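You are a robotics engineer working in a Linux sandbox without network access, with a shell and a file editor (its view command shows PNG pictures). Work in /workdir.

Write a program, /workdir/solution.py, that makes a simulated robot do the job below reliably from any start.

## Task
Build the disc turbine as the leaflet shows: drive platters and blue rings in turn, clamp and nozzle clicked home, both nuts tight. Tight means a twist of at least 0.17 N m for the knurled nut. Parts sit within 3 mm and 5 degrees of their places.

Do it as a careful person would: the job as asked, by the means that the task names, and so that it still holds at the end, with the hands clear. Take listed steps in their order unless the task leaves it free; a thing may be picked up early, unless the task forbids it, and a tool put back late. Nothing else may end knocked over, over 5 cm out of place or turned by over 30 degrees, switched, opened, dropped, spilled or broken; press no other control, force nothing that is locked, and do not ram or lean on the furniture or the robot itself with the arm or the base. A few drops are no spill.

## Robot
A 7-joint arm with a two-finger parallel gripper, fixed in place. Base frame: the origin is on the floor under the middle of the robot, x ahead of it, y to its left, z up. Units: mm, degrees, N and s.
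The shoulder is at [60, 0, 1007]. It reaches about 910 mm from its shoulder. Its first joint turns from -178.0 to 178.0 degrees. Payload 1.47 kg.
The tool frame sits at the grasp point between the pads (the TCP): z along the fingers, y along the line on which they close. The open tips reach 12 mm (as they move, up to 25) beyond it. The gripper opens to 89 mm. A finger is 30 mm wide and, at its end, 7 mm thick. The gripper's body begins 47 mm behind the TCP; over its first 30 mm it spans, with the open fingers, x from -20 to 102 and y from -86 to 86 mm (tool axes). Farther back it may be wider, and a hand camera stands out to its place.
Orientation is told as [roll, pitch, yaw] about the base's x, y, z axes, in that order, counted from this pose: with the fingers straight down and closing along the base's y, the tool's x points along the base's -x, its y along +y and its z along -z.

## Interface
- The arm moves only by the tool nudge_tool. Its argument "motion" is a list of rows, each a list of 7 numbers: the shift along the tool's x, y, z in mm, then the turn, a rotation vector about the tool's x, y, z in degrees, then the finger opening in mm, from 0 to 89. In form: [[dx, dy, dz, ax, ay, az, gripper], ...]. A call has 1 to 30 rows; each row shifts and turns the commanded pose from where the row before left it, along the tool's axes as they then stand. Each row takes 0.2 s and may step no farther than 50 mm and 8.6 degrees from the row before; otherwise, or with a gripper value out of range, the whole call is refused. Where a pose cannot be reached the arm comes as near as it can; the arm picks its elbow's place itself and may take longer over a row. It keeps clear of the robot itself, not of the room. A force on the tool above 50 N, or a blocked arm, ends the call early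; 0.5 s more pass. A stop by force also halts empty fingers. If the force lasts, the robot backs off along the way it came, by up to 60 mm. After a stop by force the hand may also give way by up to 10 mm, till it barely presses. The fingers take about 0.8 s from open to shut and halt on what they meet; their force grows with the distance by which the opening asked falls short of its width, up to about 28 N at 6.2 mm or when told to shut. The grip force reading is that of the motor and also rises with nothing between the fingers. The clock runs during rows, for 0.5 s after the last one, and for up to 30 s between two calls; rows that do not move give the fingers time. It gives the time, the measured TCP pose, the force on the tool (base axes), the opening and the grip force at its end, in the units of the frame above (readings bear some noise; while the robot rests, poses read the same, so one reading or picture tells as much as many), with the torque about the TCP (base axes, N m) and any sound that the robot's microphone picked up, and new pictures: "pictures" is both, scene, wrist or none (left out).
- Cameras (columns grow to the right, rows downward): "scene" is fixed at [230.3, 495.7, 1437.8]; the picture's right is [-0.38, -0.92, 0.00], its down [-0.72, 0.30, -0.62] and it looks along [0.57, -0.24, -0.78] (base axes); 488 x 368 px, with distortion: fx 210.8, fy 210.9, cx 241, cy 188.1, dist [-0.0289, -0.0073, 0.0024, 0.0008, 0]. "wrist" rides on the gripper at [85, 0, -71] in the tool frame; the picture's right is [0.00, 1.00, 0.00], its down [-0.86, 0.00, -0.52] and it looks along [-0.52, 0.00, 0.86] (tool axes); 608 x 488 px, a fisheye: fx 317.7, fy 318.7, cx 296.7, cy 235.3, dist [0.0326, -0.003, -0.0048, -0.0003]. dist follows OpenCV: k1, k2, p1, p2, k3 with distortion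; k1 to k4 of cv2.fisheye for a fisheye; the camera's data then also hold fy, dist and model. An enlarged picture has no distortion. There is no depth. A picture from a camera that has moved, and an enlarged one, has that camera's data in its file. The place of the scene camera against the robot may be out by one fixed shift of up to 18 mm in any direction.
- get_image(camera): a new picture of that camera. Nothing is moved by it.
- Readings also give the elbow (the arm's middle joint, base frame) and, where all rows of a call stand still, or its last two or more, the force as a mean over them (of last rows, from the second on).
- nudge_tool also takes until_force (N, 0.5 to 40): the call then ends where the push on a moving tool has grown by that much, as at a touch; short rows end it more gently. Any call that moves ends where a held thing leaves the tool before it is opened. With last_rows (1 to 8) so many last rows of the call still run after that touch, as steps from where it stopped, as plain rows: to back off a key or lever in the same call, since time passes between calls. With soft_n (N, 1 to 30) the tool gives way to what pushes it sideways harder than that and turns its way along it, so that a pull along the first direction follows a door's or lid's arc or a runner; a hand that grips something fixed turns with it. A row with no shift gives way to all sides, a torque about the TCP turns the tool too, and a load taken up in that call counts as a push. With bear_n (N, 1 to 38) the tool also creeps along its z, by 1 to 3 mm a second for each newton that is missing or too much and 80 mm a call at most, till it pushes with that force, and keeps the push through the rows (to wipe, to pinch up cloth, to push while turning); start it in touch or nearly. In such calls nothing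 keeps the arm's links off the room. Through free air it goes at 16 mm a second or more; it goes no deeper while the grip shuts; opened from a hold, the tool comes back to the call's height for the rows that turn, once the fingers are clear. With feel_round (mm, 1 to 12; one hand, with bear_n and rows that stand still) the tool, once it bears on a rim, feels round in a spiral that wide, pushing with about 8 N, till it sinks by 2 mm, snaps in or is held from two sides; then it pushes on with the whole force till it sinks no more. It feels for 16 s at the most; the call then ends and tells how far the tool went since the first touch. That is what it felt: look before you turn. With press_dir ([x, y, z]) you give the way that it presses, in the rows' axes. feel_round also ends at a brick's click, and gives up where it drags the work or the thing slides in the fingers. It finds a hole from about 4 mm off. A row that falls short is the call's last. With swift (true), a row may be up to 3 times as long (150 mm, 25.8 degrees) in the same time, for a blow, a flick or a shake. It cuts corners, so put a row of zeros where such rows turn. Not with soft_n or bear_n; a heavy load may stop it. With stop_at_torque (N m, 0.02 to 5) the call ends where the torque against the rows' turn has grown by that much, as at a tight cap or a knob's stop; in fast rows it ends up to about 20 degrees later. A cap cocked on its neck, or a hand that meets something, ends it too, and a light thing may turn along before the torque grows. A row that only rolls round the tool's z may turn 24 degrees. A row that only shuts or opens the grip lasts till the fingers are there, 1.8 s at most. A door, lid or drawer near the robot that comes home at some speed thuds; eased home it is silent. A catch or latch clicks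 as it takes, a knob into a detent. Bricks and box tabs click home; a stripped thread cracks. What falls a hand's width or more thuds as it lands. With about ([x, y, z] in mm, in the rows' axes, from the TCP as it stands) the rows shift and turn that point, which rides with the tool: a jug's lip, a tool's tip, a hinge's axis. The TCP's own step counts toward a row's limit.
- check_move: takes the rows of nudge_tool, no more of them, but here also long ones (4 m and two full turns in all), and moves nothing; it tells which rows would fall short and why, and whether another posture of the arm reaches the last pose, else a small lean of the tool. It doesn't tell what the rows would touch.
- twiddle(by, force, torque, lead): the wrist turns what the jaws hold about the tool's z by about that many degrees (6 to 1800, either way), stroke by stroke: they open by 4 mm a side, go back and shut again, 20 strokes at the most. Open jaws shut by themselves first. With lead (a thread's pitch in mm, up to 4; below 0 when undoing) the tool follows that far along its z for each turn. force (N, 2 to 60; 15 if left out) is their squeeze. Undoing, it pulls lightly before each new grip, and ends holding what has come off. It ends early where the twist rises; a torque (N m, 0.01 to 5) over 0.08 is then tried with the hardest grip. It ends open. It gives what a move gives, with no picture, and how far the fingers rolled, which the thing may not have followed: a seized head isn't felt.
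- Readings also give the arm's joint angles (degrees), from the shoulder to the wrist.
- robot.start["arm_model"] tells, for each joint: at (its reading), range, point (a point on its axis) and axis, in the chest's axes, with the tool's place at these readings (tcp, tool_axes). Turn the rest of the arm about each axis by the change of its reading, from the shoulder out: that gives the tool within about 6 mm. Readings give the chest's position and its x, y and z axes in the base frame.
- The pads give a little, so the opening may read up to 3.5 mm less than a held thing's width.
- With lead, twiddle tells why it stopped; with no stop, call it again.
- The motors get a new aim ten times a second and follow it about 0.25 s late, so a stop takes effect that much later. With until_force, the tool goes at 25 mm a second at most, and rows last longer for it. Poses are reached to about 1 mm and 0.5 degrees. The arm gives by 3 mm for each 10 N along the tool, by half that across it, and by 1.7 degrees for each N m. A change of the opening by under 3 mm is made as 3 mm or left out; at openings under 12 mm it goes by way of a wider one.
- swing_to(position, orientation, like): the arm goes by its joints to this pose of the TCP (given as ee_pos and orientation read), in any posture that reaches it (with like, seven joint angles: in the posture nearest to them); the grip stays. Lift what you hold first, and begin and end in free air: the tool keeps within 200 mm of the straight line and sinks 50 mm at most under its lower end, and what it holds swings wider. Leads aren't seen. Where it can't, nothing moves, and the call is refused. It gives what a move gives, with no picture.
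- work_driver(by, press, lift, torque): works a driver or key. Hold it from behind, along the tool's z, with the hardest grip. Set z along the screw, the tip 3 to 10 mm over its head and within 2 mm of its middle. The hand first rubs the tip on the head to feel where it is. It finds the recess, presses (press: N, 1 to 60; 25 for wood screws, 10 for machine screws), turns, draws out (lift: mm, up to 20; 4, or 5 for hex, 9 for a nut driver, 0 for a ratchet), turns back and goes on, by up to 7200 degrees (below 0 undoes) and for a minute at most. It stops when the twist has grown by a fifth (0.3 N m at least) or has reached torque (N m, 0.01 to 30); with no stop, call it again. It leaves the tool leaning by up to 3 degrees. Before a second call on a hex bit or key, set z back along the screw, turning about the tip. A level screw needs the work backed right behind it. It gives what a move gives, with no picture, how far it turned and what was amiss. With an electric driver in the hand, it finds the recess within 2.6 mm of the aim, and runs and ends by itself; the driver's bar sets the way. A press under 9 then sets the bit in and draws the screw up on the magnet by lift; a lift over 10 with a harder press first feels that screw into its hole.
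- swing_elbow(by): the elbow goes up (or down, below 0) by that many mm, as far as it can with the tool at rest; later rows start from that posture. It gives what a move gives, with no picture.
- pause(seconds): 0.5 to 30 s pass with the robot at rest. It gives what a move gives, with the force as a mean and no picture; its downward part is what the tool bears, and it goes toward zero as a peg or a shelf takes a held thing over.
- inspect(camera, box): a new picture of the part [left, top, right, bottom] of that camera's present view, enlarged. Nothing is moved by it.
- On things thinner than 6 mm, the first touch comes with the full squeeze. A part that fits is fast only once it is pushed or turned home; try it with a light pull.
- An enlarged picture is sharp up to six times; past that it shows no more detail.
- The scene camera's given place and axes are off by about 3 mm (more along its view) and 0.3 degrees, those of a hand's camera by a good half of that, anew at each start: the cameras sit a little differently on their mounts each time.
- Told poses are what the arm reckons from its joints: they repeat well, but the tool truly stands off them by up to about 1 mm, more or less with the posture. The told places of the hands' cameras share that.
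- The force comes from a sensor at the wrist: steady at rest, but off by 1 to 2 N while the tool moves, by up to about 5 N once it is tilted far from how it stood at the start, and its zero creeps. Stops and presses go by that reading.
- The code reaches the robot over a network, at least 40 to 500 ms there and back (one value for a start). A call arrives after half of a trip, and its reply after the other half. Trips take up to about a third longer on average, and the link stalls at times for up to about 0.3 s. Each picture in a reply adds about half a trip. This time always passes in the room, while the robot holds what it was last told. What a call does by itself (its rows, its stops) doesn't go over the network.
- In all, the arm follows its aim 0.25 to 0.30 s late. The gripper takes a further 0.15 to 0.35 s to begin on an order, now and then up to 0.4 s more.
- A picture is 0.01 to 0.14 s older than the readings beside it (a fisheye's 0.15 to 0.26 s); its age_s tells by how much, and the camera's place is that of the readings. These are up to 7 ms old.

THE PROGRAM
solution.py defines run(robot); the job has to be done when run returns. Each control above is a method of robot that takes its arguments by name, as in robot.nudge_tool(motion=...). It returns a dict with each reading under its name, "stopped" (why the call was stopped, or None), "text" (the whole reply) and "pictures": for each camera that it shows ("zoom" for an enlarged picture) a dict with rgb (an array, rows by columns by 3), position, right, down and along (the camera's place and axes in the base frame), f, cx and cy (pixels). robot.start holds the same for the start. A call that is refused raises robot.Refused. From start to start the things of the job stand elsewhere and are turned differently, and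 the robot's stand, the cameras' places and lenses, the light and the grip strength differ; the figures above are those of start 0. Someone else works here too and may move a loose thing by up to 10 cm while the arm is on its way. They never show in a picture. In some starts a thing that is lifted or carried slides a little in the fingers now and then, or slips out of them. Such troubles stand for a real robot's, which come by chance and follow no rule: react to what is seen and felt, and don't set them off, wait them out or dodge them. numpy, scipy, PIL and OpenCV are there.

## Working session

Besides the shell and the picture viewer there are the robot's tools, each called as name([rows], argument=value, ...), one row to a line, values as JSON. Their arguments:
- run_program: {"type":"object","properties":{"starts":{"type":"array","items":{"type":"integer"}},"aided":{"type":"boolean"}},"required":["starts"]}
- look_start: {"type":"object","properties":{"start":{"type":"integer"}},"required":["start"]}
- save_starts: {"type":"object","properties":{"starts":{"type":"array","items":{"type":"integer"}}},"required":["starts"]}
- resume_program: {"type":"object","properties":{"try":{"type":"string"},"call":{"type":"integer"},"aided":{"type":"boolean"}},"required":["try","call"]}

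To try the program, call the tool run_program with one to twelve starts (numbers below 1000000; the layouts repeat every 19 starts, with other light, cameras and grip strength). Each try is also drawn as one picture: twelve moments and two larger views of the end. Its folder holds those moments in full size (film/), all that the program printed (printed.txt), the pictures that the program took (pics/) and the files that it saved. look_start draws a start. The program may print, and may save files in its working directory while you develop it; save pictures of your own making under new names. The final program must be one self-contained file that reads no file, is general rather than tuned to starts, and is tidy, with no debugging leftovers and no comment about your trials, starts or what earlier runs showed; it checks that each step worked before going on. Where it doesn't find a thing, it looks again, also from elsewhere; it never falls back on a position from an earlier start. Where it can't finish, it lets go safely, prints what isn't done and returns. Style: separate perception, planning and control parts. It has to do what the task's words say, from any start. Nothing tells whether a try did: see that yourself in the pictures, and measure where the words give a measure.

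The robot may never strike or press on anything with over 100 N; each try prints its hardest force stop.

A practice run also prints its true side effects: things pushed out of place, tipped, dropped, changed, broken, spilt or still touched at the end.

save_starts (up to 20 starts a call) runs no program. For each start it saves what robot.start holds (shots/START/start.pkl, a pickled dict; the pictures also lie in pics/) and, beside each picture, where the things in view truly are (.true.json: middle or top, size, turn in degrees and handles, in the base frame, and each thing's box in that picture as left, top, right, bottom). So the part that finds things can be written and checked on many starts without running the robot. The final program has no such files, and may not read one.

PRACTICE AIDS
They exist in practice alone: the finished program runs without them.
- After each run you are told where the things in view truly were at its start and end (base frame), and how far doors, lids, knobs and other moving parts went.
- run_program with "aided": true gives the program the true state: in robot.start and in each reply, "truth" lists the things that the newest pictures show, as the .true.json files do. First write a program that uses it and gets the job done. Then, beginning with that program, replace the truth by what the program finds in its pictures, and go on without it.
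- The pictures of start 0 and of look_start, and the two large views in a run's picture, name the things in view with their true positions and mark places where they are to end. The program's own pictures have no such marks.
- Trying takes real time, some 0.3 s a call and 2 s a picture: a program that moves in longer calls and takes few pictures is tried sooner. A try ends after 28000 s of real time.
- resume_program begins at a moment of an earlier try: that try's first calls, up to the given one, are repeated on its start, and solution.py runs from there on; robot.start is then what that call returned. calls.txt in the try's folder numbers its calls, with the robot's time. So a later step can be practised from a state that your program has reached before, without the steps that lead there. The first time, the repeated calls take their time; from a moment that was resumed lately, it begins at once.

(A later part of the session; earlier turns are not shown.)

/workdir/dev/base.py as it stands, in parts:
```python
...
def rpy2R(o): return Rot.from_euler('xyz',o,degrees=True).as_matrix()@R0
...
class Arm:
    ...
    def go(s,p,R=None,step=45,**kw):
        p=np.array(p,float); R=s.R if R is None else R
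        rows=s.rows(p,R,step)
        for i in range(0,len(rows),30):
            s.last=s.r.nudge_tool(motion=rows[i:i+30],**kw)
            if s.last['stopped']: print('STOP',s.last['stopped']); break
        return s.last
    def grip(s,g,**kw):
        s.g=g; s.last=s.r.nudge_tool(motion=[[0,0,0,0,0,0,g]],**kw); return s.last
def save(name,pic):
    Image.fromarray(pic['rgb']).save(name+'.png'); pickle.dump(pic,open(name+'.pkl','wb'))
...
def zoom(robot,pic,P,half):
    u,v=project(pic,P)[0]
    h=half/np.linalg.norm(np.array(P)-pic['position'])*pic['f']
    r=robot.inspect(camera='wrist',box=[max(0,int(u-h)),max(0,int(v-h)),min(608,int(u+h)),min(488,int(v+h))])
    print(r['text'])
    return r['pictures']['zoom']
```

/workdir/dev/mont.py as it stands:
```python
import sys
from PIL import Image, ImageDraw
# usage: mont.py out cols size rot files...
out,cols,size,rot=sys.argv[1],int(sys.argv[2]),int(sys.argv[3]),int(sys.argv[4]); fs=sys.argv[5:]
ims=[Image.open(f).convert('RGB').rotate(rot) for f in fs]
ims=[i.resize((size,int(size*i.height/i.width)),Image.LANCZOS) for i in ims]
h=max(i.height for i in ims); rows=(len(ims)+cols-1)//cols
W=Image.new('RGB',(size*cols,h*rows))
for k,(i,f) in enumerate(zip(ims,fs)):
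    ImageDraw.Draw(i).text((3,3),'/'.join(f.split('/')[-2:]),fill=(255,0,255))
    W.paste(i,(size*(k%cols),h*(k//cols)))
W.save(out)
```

View /workdir/pics/m.png

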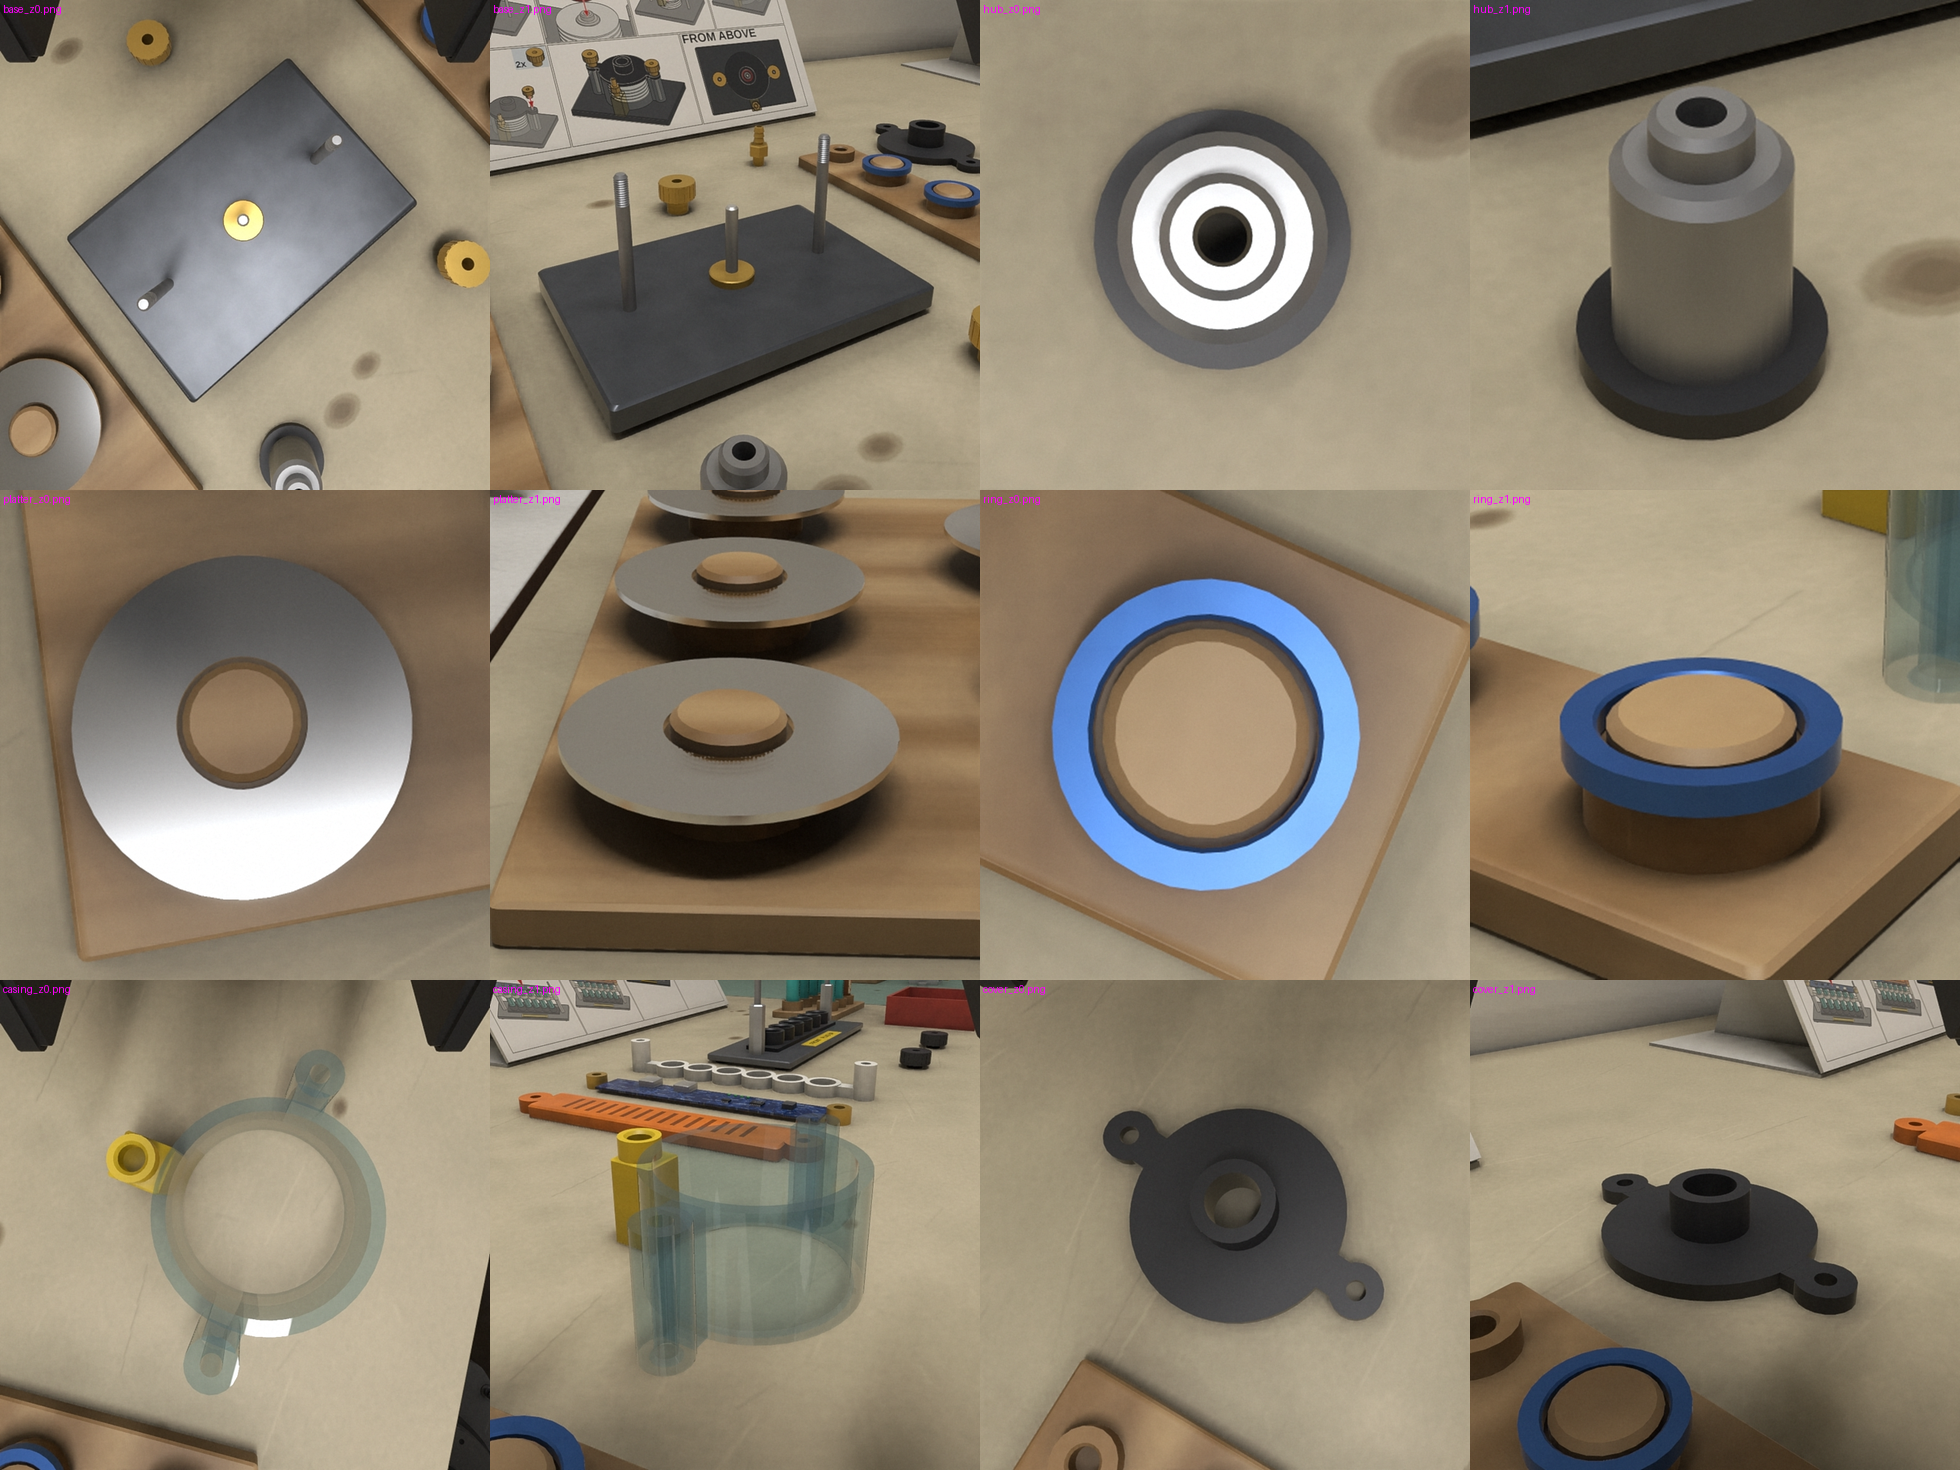

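View /workdir/pics/m2.png

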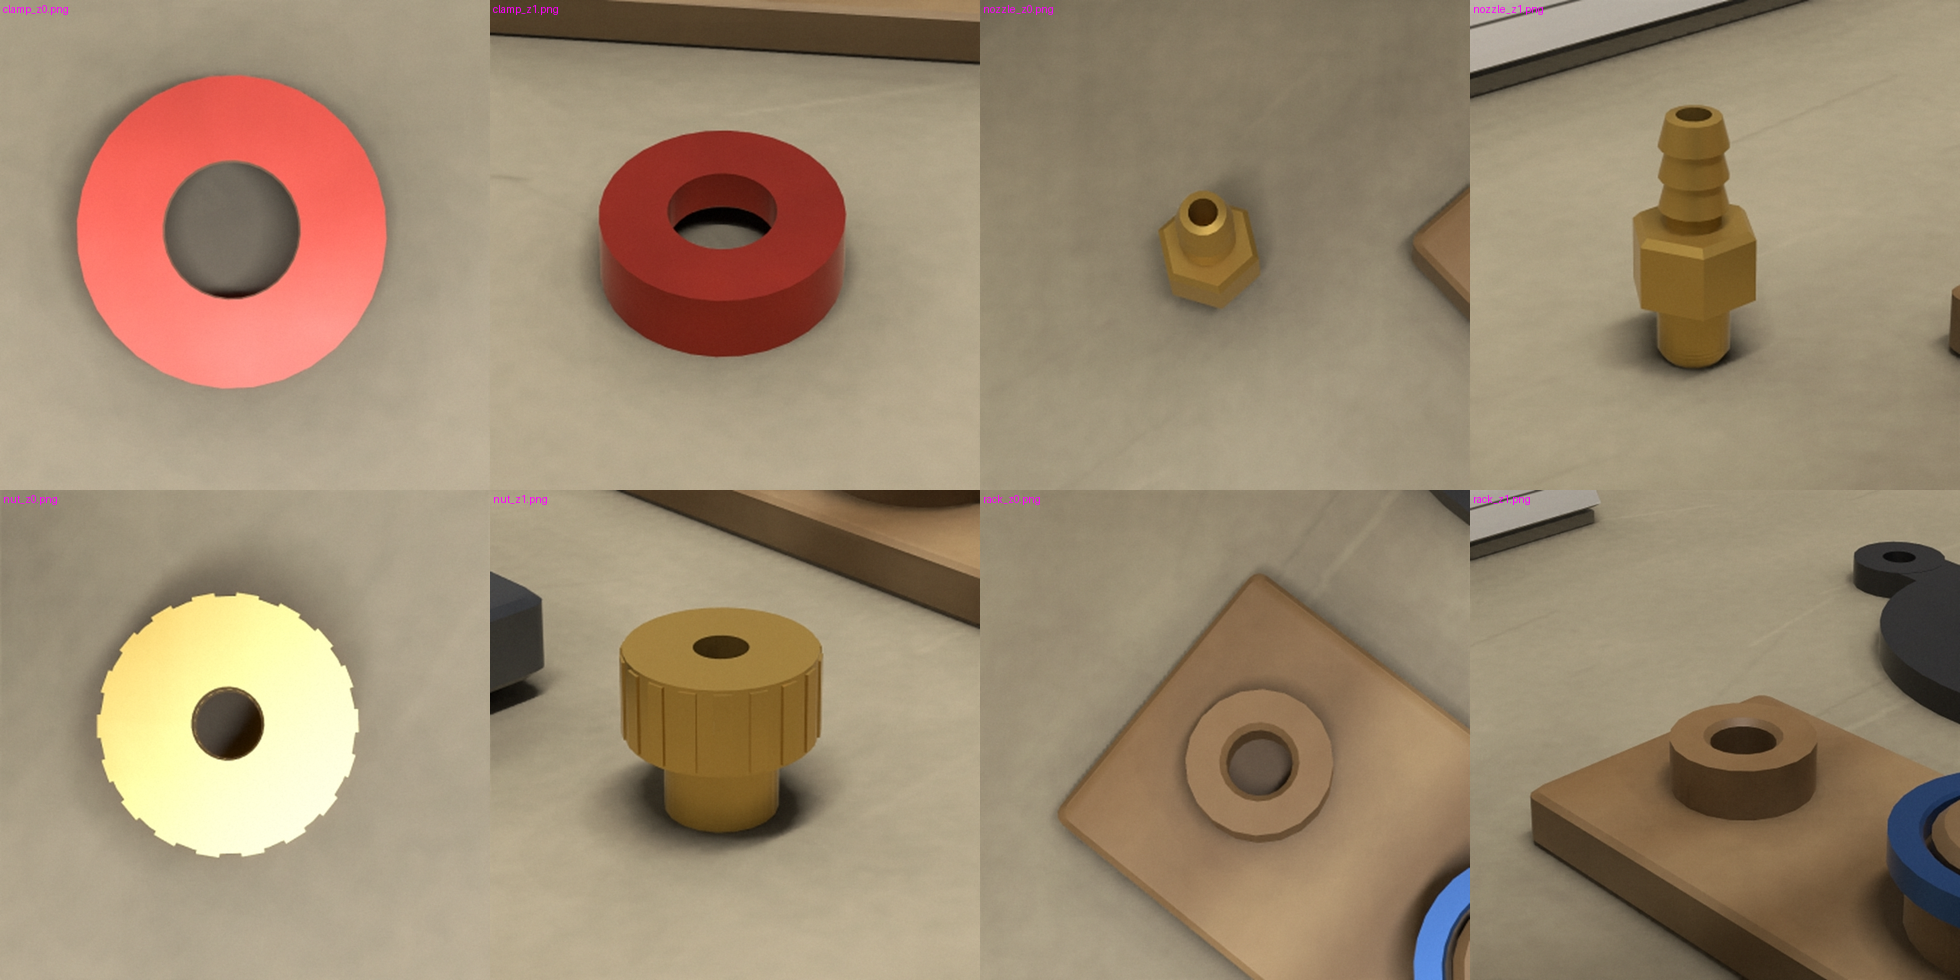

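```bash
cd /workdir; which gcc g++; pip list 2>/dev/null | head -50; cat > dev/e2.py <<'E'
def run(robot):
    a=Arm(robot)
    def show(tag,r): print(tag,r['time_s'],r['ee_pos'],r['orientation'],r['wrist_force'],r['width'],r['grip_force'],r['stopped'])
    r=robot.swing_to(position=[400,200,1000],orientation=[0,0,-60],like=[30,0,0,110,0,70,-90]); a.last=r; print(r['text'])
    P=np.array([350,185,850.]); R=rpy2R([0,0,-60])
    for i in range(5): show('go',a.go(P,R))
    for i in range(3): a.last=robot.nudge_tool(motion=[[0,0,0,0,0,0,89]]); show('zero',a.last)
    for i in range(6): a.last=robot.nudge_tool(motion=[[0.2,0,0,0,0,0,89]]); show('x.2',a.last)
    for i in range(6): a.last=robot.nudge_tool(motion=[[0,0,2,0,0,0,89]]); show('z2',a.last)
    for i in range(3): a.last=robot.nudge_tool(motion=[[0,0,-2,0,0,0,89]]*5); show('z-10',a.last)
    for i in range(2): a.last=robot.pause(seconds=1); show('pause',a.last)
    for g in (89,65,34,14):
        show('grip',a.grip(g))
        a.go([350,185,772],R)
        a.last=robot.nudge_tool(motion=[[0,0,1,0,0,0,g]]*25,until_force=3); show('touch',a.last); print(a.last['text'])
        a.last=robot.pause(seconds=1); show('pause',a.last)
        for i in range(3): a.last=robot.nudge_tool(motion=[[0,0,-.5,0,0,0,g]]); show('up',a.last)
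        a.go([350,185,800],R)
    a.grip(89)
    a.go([350,185,900],R)
    seen=set()
    for t in robot.start['truth']:
        n=t['name'].split()[-1]
        if n in seen: continue
        seen.add(n)
        c=np.array(t['centre']); half=max(t['size'])*.6+6
        az=np.degrees(np.arctan2(c[1],c[0]-60))
        views=[(-50,25,60),(-140,25,60),(-230,25,60),(-140,-5,30)] if n!='base' else [(-50,30,95),(-140,30,95),(-230,30,95),(-310,30,95),(-220,0,75),(-140,0,75)]
        for j,(dy,off,h) in enumerate(views):
            R=rpy2R([0,0,az+dy])
            p=c-R@np.array([off,0,h+(12 if n in('casing','hub','nozzle') else 0)])
            a.go([p[0],p[1],880],R)
            a.go(p,R)
            r=a.last=robot.nudge_tool(motion=[[0,0,0,0,0,0,89]]*2,pictures='wrist')
            w=r['pictures']['wrist']; w['tool']=(r['ee_pos'],r['orientation']); save(f'{n}_w{j}',w)
            z=zoom(robot,w,c,half); z['tool']=w['tool']; save(f'{n}_z{j}',z)
            print(n,j,p,r['ee_pos'],r['orientation'],r['joint angles'])
            a.go([a.p[0],a.p[1],880])
E
cat dev/base.py dev/e2.py > solution.py
```

```text
which: no gcc in (/usr/local/sbin:/usr/local/bin:/usr/sbin:/usr/bin:/sbin:/bin)
which: no g++ in (/usr/local/sbin:/usr/local/bin:/usr/sbin:/usr/bin:/sbin:/bin)
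```

run_program(starts=[0], aided=true)

```text
start 0: the program ran to its end; ended at 339 s after 250 calls; force stops 0; side effects: none; picture: runs/006_start0/film.png
truly, at the start (base frame, mm): turbine base middle [422.0, 277.0, 779.0], turned 137.0 degrees; rotor hub middle [302.0, 236.0, 759.0], turned 17.0 degrees; drive platter middle [211.0, 396.0, 762.0], turned -42.0 degrees; spacer ring middle [472.0, 88.0, 760.0], turned -43.0 degrees; drive platter middle [308.0, 366.0, 762.0], turned -42.0 degrees; spacer ring middle [511.0, 131.0, 760.0], turned -43.0 degrees; drive platter middle [269.0, 459.0, 762.0], turned -42.0 degrees; spacer ring middle [550.0, 173.0, 760.0], turned -43.0 degrees; drive platter middle [366.0, 429.0, 762.0], turned -42.0 degrees; spacer ring middle [590.0, 216.0, 760.0], turned -43.0 degrees; drive platter middle [327.0, 523.0, 762.0], turned -42.0 degrees; turbine casing middle [564.0, 10.0, 762.0], turned 130.0 degrees; turbine cover middle [693.0, 190.0, 751.0], turned -138.0 degrees; platter clamp middle [160.0, 325.0, 745.0], turned 163.0 degrees; air nozzle middle [613.0, 315.0, 756.0], turned 18.0 degrees; knurled nut middle [415.0, 157.0, 750.0], turned 125.0 degrees
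truly, at the end (base frame, mm): turbine base middle [422.0, 277.0, 779.0], turned 137.0 degrees; rotor hub middle [302.0, 236.0, 759.0], turned 17.0 degrees; drive platter middle [211.0, 396.0, 762.0], turned -42.0 degrees; spacer ring middle [472.0, 88.0, 760.0], turned -43.0 degrees; drive platter middle [308.0, 366.0, 762.0], turned -42.0 degrees; spacer ring middle [511.0, 131.0, 760.0], turned -43.0 degrees; drive platter middle [269.0, 459.0, 762.0], turned -42.0 degrees; spacer ring middle [550.0, 173.0, 760.0], turned -43.0 degrees; drive platter middle [366.0, 429.0, 762.0], turned -42.0 degrees; spacer ring middle [590.0, 216.0, 760.0], turned -43.0 degrees; drive platter middle [327.0, 523.0, 762.0], turned -42.0 degrees; turbine casing middle [564.0, 10.0, 762.0], turned 130.0 degrees; turbine cover middle [693.0, 190.0, 751.0], turned -138.0 degrees; platter clamp middle [160.0, 325.0, 745.0], turned 163.0 degrees; air nozzle middle [613.0, 315.0, 756.0], turned 18.0 degrees; knurled nut middle [415.0, 157.0, 750.0], turned 125.0 degrees
 f, cx and cy of its own
cover 2 [672.10300798 203.72281766 811.        ] [672.2, 204.5, 812.1] [-0.3, 0.1, 146.7] [32.7, 45.4, -20.0, 79.7, 16.9, 57.6, 42.5]
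1.11 times; it has an f, cx and cy of its own
cover 3 [695.74456353 194.1793984  781.        ] [695.5, 193.5, 781.6] [0.0, 0.1, -123.1] [20.1, 50.7, -4.8, 72.9, 4.6, 56.5, -42.4]
5.14 times; it has an f, cx and cy of its own
clamp 0 [183.03009846 334.72700185 805.        ] [182.9, 334.7, 805.1] [-0.1, 0.1, 22.7] [42.9, -3.8, 27.3, 151.6, 3.2, 31.9, -135.3]
5.15 times; it has an f, cx and cy of its own
clamp 1 [169.72700185 301.96990154 805.        ] [169.6, 302.4, 805.4] [-0.1, 0.0, -66.9] [30.2, -12.8, 42.6, 158.1, 16.3, 32.5, -54.9]
5.14 times; it has an f, cx and cy of its own
clamp 2 [136.96990154 315.27299815 805.        ] [137.0, 315.7, 805.0] [-0.1, 0.0, -156.8] [14.4, -20.2, 66.8, 156.5, 32.6, 36.2, 29.3]
4.69 times; it has an f, cx and cy of its own
clamp 3 [158.05459963 329.60601969 775.        ] [158.0, 329.0, 774.5] [-0.2, -0.2, -67.0] [29.3, 0.4, 44.0, 154.8, -0.6, 25.1, -39.2]
5.63 times; it has an f, cx and cy of its own
nozzle 0 [636.44218078 306.312989   828.        ] [636.4, 306.9, 828.3] [0.1, -0.1, -20.1] [14.4, 45.9, 19.9, 75.8, -16.2, 60.9, -123.3]
5.63 times; it has an f, cx and cy of its own
nozzle 1 [604.312989   291.55781922 828.        ] [604.0, 291.8, 827.4] [0.1, 0.0, -110.5] [23.5, 36.9, 6.0, 88.7, -4.6, 54.5, -38.5]
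5.63 times; it has an f, cx and cy of its own
nozzle 2 [589.55781922 323.687011   828.        ] [589.6, 324.3, 828.2] [-0.1, -0.1, 159.8] [38.7, 37.9, -9.4, 87.4, 7.2, 55.4, 47.3]
5.28 times; it has an f, cx and cy of its own
nozzle 3 [614.7374022  319.68843616 798.        ] [614.8, 319.7, 798.8] [-0.3, 0.0, -110.6] [25.1, 44.2, 6.5, 81.5, -5.3, 54.9, -36.5]
6.73 times; it has an f, cx and cy of its own
nut 0 [437.44254016 145.98490168 810.        ] [437.0, 146.1, 810.2] [0.0, -0.1, -26.1] [5.9, 3.7, 15.2, 142.0, -1.9, 34.3, -131.3]
6.73 times; it has an f, cx and cy of its own
nut 1 [403.98490168 134.55745984 810.        ] [403.9, 134.6, 809.7] [-0.2, -0.1, -116.2] [-0.3, -2.1, 21.8, 148.9, 1.6, 33.3, -43.7]
6.78 times; it has an f, cx and cy of its own
nut 2 [392.55745984 168.01509832 810.        ] [392.9, 168.2, 809.9] [-0.1, -0.1, 153.9] [-8.7, -1.8, 35.7, 148.4, 2.3, 33.1, 51.2]
6.25 times; it has an f, cx and cy of its own
nut 3 [417.20301966 161.48850803 780.        ] [417.3, 161.6, 779.8] [0.1, 0.1, -116.0] [1.7, 7.1, 22.0, 145.2, -5.7, 28.2, -35.4]
```

```bash
cd /workdir; grep -v "times; it" runs/006_start0/printed.txt | grep -v "^chest\|^elbow" | cut -c1-200
```

```text
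time_s: 2.0
ee_pos: [399.9, 200.5, 999.4]
orientation: [-0.1, 0.0, -59.9]
wrist_force: [0.1, 0.1, 0.0]
ft_torque: [0.0, 0.04, -0.02]
width: 88.8
grip_force: 0.1
joint angles: [37.4, -15.6, -6.3, 127.6, -1.8, 68.0, -88.0]
go 3.5 [350.3, 184.9, 850.9] [-0.1, -0.1, -60.0] [0.1, -0.2, 0.3] 88.8 0.0 None
go 4.5 [350.0, 184.4, 849.4] [0.2, 0.2, -60.0] [-0.1, 0.0, 0.2] 88.8 0.1 None
go 5.3 [350.4, 185.7, 850.6] [-0.1, -0.1, -60.0] [0.1, 0.0, 0.0] 88.8 0.0 None
go 6.2 [349.7, 184.4, 849.3] [-0.1, 0.0, -60.0] [-0.1, 0.0, 0.0] 88.8 0.2 None
go 7.0 [350.4, 185.8, 850.7] [-0.1, 0.0, -60.0] [0.0, -0.1, 0.0] 88.8 0.0 None
zero 7.9 [350.3, 185.6, 850.5] [-0.1, 0.0, -60.0] [-0.1, 0.0, -0.1] 88.8 0.3 None
zero 8.7 [350.3, 185.6, 850.6] [-0.1, 0.0, -60.0] [0.0, 0.0, -0.1] 88.8 0.0 None
zero 9.6 [350.3, 185.6, 850.6] [-0.1, 0.0, -60.0] [0.1, 0.0, -0.1] 88.8 0.0 None
x.2 10.4 [350.3, 185.6, 850.6] [-0.1, 0.0, -60.0] [0.0, -0.1, -0.2] 88.8 0.0 None
x.2 11.3 [350.3, 185.6, 850.6] [-0.1, 0.0, -60.0] [0.0, 0.0, -0.2] 88.8 0.0 None
x.2 12.1 [349.3, 186.0, 850.8] [-0.1, 0.0, -60.0] [0.1, 0.0, -0.3] 88.8 0.0 None
x.2 13.0 [349.4, 185.9, 850.8] [-0.1, 0.0, -60.0] [0.2, 0.1, 0.0] 88.8 0.0 None
x.2 13.8 [349.4, 185.9, 850.8] [-0.1, 0.0, -60.0] [0.1, 0.0, -0.2] 88.8 0.1 None
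x.2 14.7 [349.4, 185.9, 850.8] [-0.1, 0.0, -60.0] [-0.1, 0.2, -0.3] 88.8 0.1 None
z2 15.5 [349.2, 185.7, 848.2] [-0.2, 0.0, -60.0] [0.2, 0.2, -0.1] 88.8 0.1 None
z2 16.4 [349.3, 186.1, 846.1] [-0.2, 0.0, -60.0] [0.2, 0.1, -0.1] 88.8 0.2 None
z2 17.2 [349.7, 186.0, 844.2] [-0.1, 0.0, -60.0] [0.1, 0.0, 0.1] 88.8 0.1 None
z2 18.1 [349.6, 186.0, 842.0] [-0.1, 0.0, -60.0] [0.0, -0.1, 0.1] 88.8 0.1 None
z2 18.9 [349.4, 185.9, 840.0] [-0.2, 0.0, -60.0] [0.0, 0.3, 0.2] 88.8 0.0 None
z2 19.8 [349.5, 186.0, 837.7] [-0.2, 0.0, -60.0] [-0.1, 0.0, 0.3] 88.8 0.0 None
z-10 21.4 [349.6, 185.9, 848.4] [-0.1, 0.0, -60.0] [0.0, 0.2, 0.1] 88.8 0.0 None
z-10 23.1 [349.8, 186.6, 857.7] [-0.1, 0.0, -60.0] [-0.1, -0.2, -0.1] 88.8 0.2 None
z-10 24.8 [349.4, 186.2, 868.5] [-0.1, 0.0, -60.0] [0.1, 0.0, -0.2] 88.8 0.1 None
pause 26.4 [349.4, 186.2, 868.3] [-0.1, 0.0, -60.0] [0.0, 0.0, -0.1] 88.8 0.0 None
pause 28.0 [349.4, 186.2, 868.3] [-0.1, 0.0, -60.0] [0.1, -0.1, -0.3] 88.8 0.1 None
grip 28.8 [349.4, 186.2, 868.3] [-0.1, 0.0, -60.0] [0.0, 0.1, -0.2] 88.8 0.2 None
touch 35.0 [350.7, 185.6, 752.5] [0.3, -0.1, -60.0] [0.0, 0.4, 0.1] 88.8 0.1 stopped in row 22: the force on the tool changed by as much as was asked; the commanded pose now lies on the row's line, as
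time_s: 35.0
ee_pos: [350.7, 185.6, 752.5]
orientation: [0.3, -0.1, -60.0]
wrist_force: [0.0, 0.4, 0.1]
ft_torque: [-0.04, 0.01, 0.0]
width: 88.8
grip_force: 0.1
joint angles: [37.2, 5.0, -4.4, 155.0, 0.7, 19.7, -87.8]
joints allow a turn about the tool's z of: [270.0, -90.0]
stopped in row 22: the force on the tool changed by as much as was asked; the commanded pose now lies on the row's line, as far along as the tool got
pause 36.6 [350.6, 185.5, 752.5] [0.3, -0.2, -60.0] [0.1, 0.1, 0.2] 88.8 0.0 None
up 37.5 [350.6, 185.5, 752.5] [0.3, -0.2, -60.0] [0.2, 0.2, 0.4] 88.8 0.0 None
up 38.4 [350.5, 185.6, 753.6] [0.3, -0.2, -60.0] [0.0, 0.2, -0.1] 88.8 0.2 None
up 39.2 [350.5, 185.6, 753.5] [0.3, -0.2, -60.0] [-0.2, 0.1, -0.1] 88.8 0.0 None
grip 41.5 [349.8, 184.6, 800.3] [0.1, 0.2, -59.9] [-0.1, 0.2, -0.2] 64.7 0.1 None
touch 45.8 [350.4, 185.3, 760.1] [-0.1, -0.1, -59.9] [0.1, 0.2, 0.2] 64.7 0.0 stopped in row 14: the force on the tool changed by as much as was asked; the commanded pose now lies on the row's line, a
time_s: 45.8
ee_pos: [350.4, 185.3, 760.1]
orientation: [-0.1, -0.1, -59.9]
wrist_force: [0.1, 0.2, 0.2]
ft_torque: [0.0, 0.01, 0.01]
width: 64.7
grip_force: 0.0
joint angles: [36.8, 3.5, -4.1, 154.8, 0.5, 21.9, -87.9]
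joints allow a turn about the tool's z of: [260.0, -90.0]
stopped in row 14: the force on the tool changed by as much as was asked; the commanded pose now lies on the row's line, as far along as the tool got
pause 47.5 [350.4, 185.3, 760.1] [-0.2, -0.1, -59.9] [0.1, 0.3, 0.2] 64.7 0.2 None
up 48.3 [350.4, 185.3, 760.1] [-0.2, -0.1, -59.9] [0.0, 0.2, 0.2] 64.7 0.6 None
up 49.2 [350.4, 185.3, 761.1] [-0.2, -0.1, -59.9] [0.0, -0.1, -0.1] 64.7 0.1 None
up 50.0 [350.4, 185.3, 761.0] [-0.2, -0.1, -59.9] [-0.1, -0.1, -0.1] 64.7 0.1 None
grip 52.1 [349.9, 184.9, 800.3] [0.2, 0.2, -60.4] [-0.2, 0.2, 0.1] 34.1 0.0 None
touch 55.5 [349.9, 184.8, 764.8] [-0.2, -0.1, -59.9] [-0.1, 0.0, 0.5] 34.1 0.1 stopped in row 9: the force on the tool changed by as much as was asked; the commanded pose now lies on the row's line, a
time_s: 55.5
ee_pos: [349.9, 184.8, 764.8]
orientation: [-0.2, -0.1, -59.9]
wrist_force: [-0.1, 0.0, 0.5]
ft_torque: [0.02, -0.01, 0.0]
width: 34.1
grip_force: 0.1
joint angles: [36.4, 2.4, -3.8, 154.9, 0.2, 23.0, -87.7]
joints allow a turn about the tool's z of: [260.0, -80.0]
stopped in row 9: the force on the tool changed by as much as was asked; the commanded pose now lies on the row's line, as far along as the tool got
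pause 57.1 [349.9, 184.8, 764.8] [-0.2, -0.1, -59.9] [-0.2, 0.0, 0.4] 34.1 0.0 None
up 57.9 [349.9, 184.8, 764.8] [-0.2, -0.1, -59.9] [0.0, 0.1, 0.4] 34.1 0.0 None
up 58.8 [349.6, 184.7, 765.6] [-0.2, -0.1, -59.9] [0.2, 0.0, 0.0] 34.1 0.1 None
up 59.6 [349.7, 184.7, 765.6] [-0.2, -0.1, -59.9] [0.2, 0.0, 0.0] 34.1 0.0 None
grip 62.0 [349.8, 185.0, 800.4] [0.1, 0.0, -59.9] [0.0, 0.0, -0.2] 14.0 0.0 None
touch 65.3 [350.3, 185.0, 765.2] [0.1, 0.0, -59.9] [0.2, 0.2, 0.5] 14.0 0.0 stopped in row 9: the force on the tool changed by as much as was asked; the commanded pose now lies on the row's line, as f
time_s: 65.3
ee_pos: [350.3, 185.0, 765.2]
orientation: [0.1, 0.0, -59.9]
wrist_force: [0.2, 0.2, 0.5]
ft_torque: [0.01, 0.01, 0.0]
width: 14.0
grip_force: 0.0
joint angles: [36.0, 2.2, -3.4, 155.1, 0.2, 22.6, -87.7]
joints allow a turn about the tool's z of: [260.0, -80.0]
stopped in row 9: the force on the tool changed by as much as was asked; the commanded pose now lies on the row's line, as far along as the tool got
pause 66.9 [350.2, 184.9, 765.2] [0.1, 0.0, -59.9] [0.0, -0.1, 0.4] 14.0 0.0 None
up 67.8 [350.2, 184.9, 765.2] [0.1, 0.0, -59.9] [0.2, 0.2, 0.3] 14.0 0.0 None
up 68.6 [350.0, 184.8, 766.2] [0.1, -0.1, -59.9] [-0.1, 0.1, 0.2] 14.0 0.1 None
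up 69.5 [350.0, 184.8, 766.2] [0.1, 0.0, -59.9] [0.1, 0.1, 0.0] 14.0 0.1 None
base 0 [451.28012493 270.46744431 874.        ] [450.8, 269.1, 873.9] [0.3, -0.1, -12.9] [38.5, 7.5, -4.0, 124.3, 0.8, 47.9, -133.1]
base 1 [415.46744431 247.71987507 874.        ] [415.5, 248.2, 874.8] [0.0, 0.0, -102.3] [39.8, 0.5, -4.9, 132.7, 0.0, 46.8, -42.8]
base 2 [392.71987507 283.53255569 874.        ] [392.7, 283.5, 874.4] [-0.1, -0.1, 167.5] [41.2, 1.1, -0.8, 132.1, 0.1, 46.8, 52.8]
base 3 [423.34887116 306.96966044 874.        ] [423.4, 306.8, 874.0] [0.1, 0.0, 87.5] [42.5, 7.9, -2.4, 123.7, 0.6, 48.5, 132.3]
base 4 [422. 277. 854.] [421.8, 277.2, 854.2] [0.3, 0.1, 177.7] [35.8, 6.5, 1.8, 129.1, -0.7, 44.4, 40.4]
base 5 [422. 277. 854.] [421.7, 277.3, 854.0] [0.3, 0.0, -102.7] [32.0, 6.4, 5.6, 129.5, -1.2, 43.9, -38.8]
hub 0 [326.8755577  233.50868929 831.        ] [326.4, 233.6, 831.4] [0.1, -0.1, -5.7] [37.4, -8.4, 4.0, 151.3, 0.9, 36.9, -133.7]
hub 1 [299.50868929 211.1244423  831.        ] [298.7, 210.9, 831.0] [0.0, 0.1, -95.9] [24.9, -15.9, 17.6, 158.0, 7.9, 37.5, -48.6]
hub 2 [277.1244423  238.49131071 831.        ] [277.2, 238.2, 830.7] [0.2, -0.1, 174.5] [10.9, -17.8, 38.9, 156.6, 17.7, 39.0, 39.9]
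hub 3 [302.49826214 240.97511154 801.        ] [302.7, 241.3, 801.2] [0.0, 0.2, -96.0] [24.6, -5.6, 20.9, 154.8, 4.2, 30.4, -42.3]
platter 0 [234.61979459 404.19178269 822.        ] [235.1, 404.3, 822.7] [-0.1, -0.2, 18.8] [43.5, 8.4, 23.1, 134.0, -5.6, 38.3, -128.0]
platter 1 [219.19178269 372.38020541 822.        ] [219.7, 372.7, 822.0] [0.3, 0.1, -70.7] [40.0, 2.2, 26.8, 141.6, -1.9, 36.3, -40.9]
platter 2 [187.38020541 387.80821731 822.        ] [187.3, 386.8, 820.9] [0.0, -0.2, -161.1] [36.1, 3.2, 35.5, 140.9, -2.9, 36.6, 54.9]
platter 3 [209.36164346 400.72395892 792.        ] [209.6, 400.8, 791.6] [0.1, 0.2, -70.8] [38.9, 11.6, 30.0, 137.6, -10.6, 32.6, -31.9]
ring 0 [491.71550746  72.62798759 820.        ] [492.4, 73.0, 819.5] [-0.1, -0.1, -38.1] [13.0, 7.8, -3.3, 134.5, 0.6, 37.7, -132.7]
ring 1 [456.62798759  68.28449254 820.        ] [456.3, 68.5, 820.5] [-0.3, 0.1, -128.3] [10.4, 1.9, -0.8, 141.9, 0.5, 36.3, -42.4]
ring 2 [452.28449254 103.37201241 820.        ] [451.4, 102.9, 820.0] [0.1, -0.1, 142.0] [7.8, 2.4, 6.9, 141.4, -0.5, 36.4, 53.0]
ring 3 [475.07440248  91.94310149 790.        ] [474.6, 92.1, 789.6] [-0.1, 0.1, -128.0] [9.1, 9.9, 3.3, 138.3, -0.8, 31.7, -39.0]
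casing 0 [580.44643564  -8.82856221 834.        ] [580.2, -8.7, 834.6] [-0.4, 0.0, -48.8] [0.8, 19.4, -1.8, 115.0, 0.5, 45.9, -132.4]
casing 1 [545.17143779  -6.44643564 834.        ] [544.8, -6.7, 833.8] [0.0, 0.0, -139.0] [7.9, 13.7, -8.9, 123.8, 3.2, 42.8, -44.0]
casing 2 [547.55356436  28.82856221 834.        ] [547.2, 28.7, 834.3] [0.0, -0.1, 131.4] [19.6, 14.6, -16.7, 122.9, 6.2, 43.3, 47.5]
casing 3 [567.76571244  13.28928713 804.        ] [567.3, 13.3, 804.0] [0.0, 0.1, -139.2] [8.8, 20.6, -7.5, 119.5, 4.1, 40.0, -42.2]
cover 0 [713.89699202 176.27718234 811.        ] [714.2, 176.3, 810.8] [0.3, -0.1, -33.5] [8.8, 51.7, 10.2, 66.6, -8.9, 62.1, -127.2]
cover 1 [679.27718234 169.10300798 811.        ] [679.5, 169.4, 810.9] [-0.1, -0.3, -123.1] [18.8, 43.5, -4.8, 80.3, 3.9, 56.6, -43.7]
cover 2 [672.10300798 203.72281766 811.        ] [672.2, 204.5, 812.1] [-0.3, 0.1, 146.7] [32.7, 45.4, -20.0, 79.7, 16.9, 57.6, 42.5]
cover 3 [695.74456353 194.1793984  781.        ] [695.5, 193.5, 781.6] [0.0, 0.1, -123.1] [20.1, 50.7, -4.8, 72.9, 4.6, 56.5, -42.4]
clamp 0 [183.03009846 334.72700185 805.        ] [182.9, 334.7, 805.1] [-0.1, 0.1, 22.7] [42.9, -3.8, 27.3, 151.6, 3.2, 31.9, -135.3]
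clamp 1 [169.72700185 301.96990154 805.        ] [169.6, 302.4, 805.4] [-0.1, 0.0, -66.9] [30.2, -12.8, 42.6, 158.1, 16.3, 32.5, -54.9]
clamp 2 [136.96990154 315.27299815 805.        ] [137.0, 315.7, 805.0] [-0.1, 0.0, -156.8] [14.4, -20.2, 66.8, 156.5, 32.6, 36.2, 29.3]
clamp 3 [158.05459963 329.60601969 775.        ] [158.0, 329.0, 774.5] [-0.2, -0.2, -67.0] [29.3, 0.4, 44.0, 154.8, -0.6, 25.1, -39.2]
nozzle 0 [636.44218078 306.312989   828.        ] [636.4, 306.9, 828.3] [0.1, -0.1, -20.1] [14.4, 45.9, 19.9, 75.8, -16.2, 60.9, -123.3]
nozzle 1 [604.312989   291.55781922 828.        ] [604.0, 291.8, 827.4] [0.1, 0.0, -110.5] [23.5, 36.9, 6.0, 88.7, -4.6, 54.5, -38.5]
nozzle 2 [589.55781922 323.687011   828.        ] [589.6, 324.3, 828.2] [-0.1, -0.1, 159.8] [38.7, 37.9, -9.4, 87.4, 7.2, 55.4, 47.3]
nozzle 3 [614.7374022  319.68843616 798.        ] [614.8, 319.7, 798.8] [-0.3, 0.0, -110.6] [25.1, 44.2, 6.5, 81.5, -5.3, 54.9, -36.5]
nut 0 [437.44254016 145.98490168 810.        ] [437.0, 146.1, 810.2] [0.0, -0.1, -26.1] [5.9, 3.7, 15.2, 142.0, -1.9, 34.3, -131.3]
nut 1 [403.98490168 134.55745984 810.        ] [403.9, 134.6, 809.7] [-0.2, -0.1, -116.2] [-0.3, -2.1, 21.8, 148.9, 1.6, 33.3, -43.7]
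nut 2 [392.55745984 168.01509832 810.        ] [392.9, 168.2, 809.9] [-0.1, -0.1, 153.9] [-8.7, -1.8, 35.7, 148.4, 2.3, 33.1, 51.2]
nut 3 [417.20301966 161.48850803 780.        ] [417.3, 161.6, 779.8] [0.1, 0.1, -116.0] [1.7, 7.1, 22.0, 145.2, -5.7, 28.2, -35.4]
```

```bash
cd /workdir/runs/006_start0; python3 ../../dev/mont.py ../../pics/m.png 4 490 0 base_w0.png base_z0.png base_z1.png base_z4.png casing_z?.png cover_z0.png nozzle_z0.png hub_z0.png platter_z0.png
```

```text
(no output)
```

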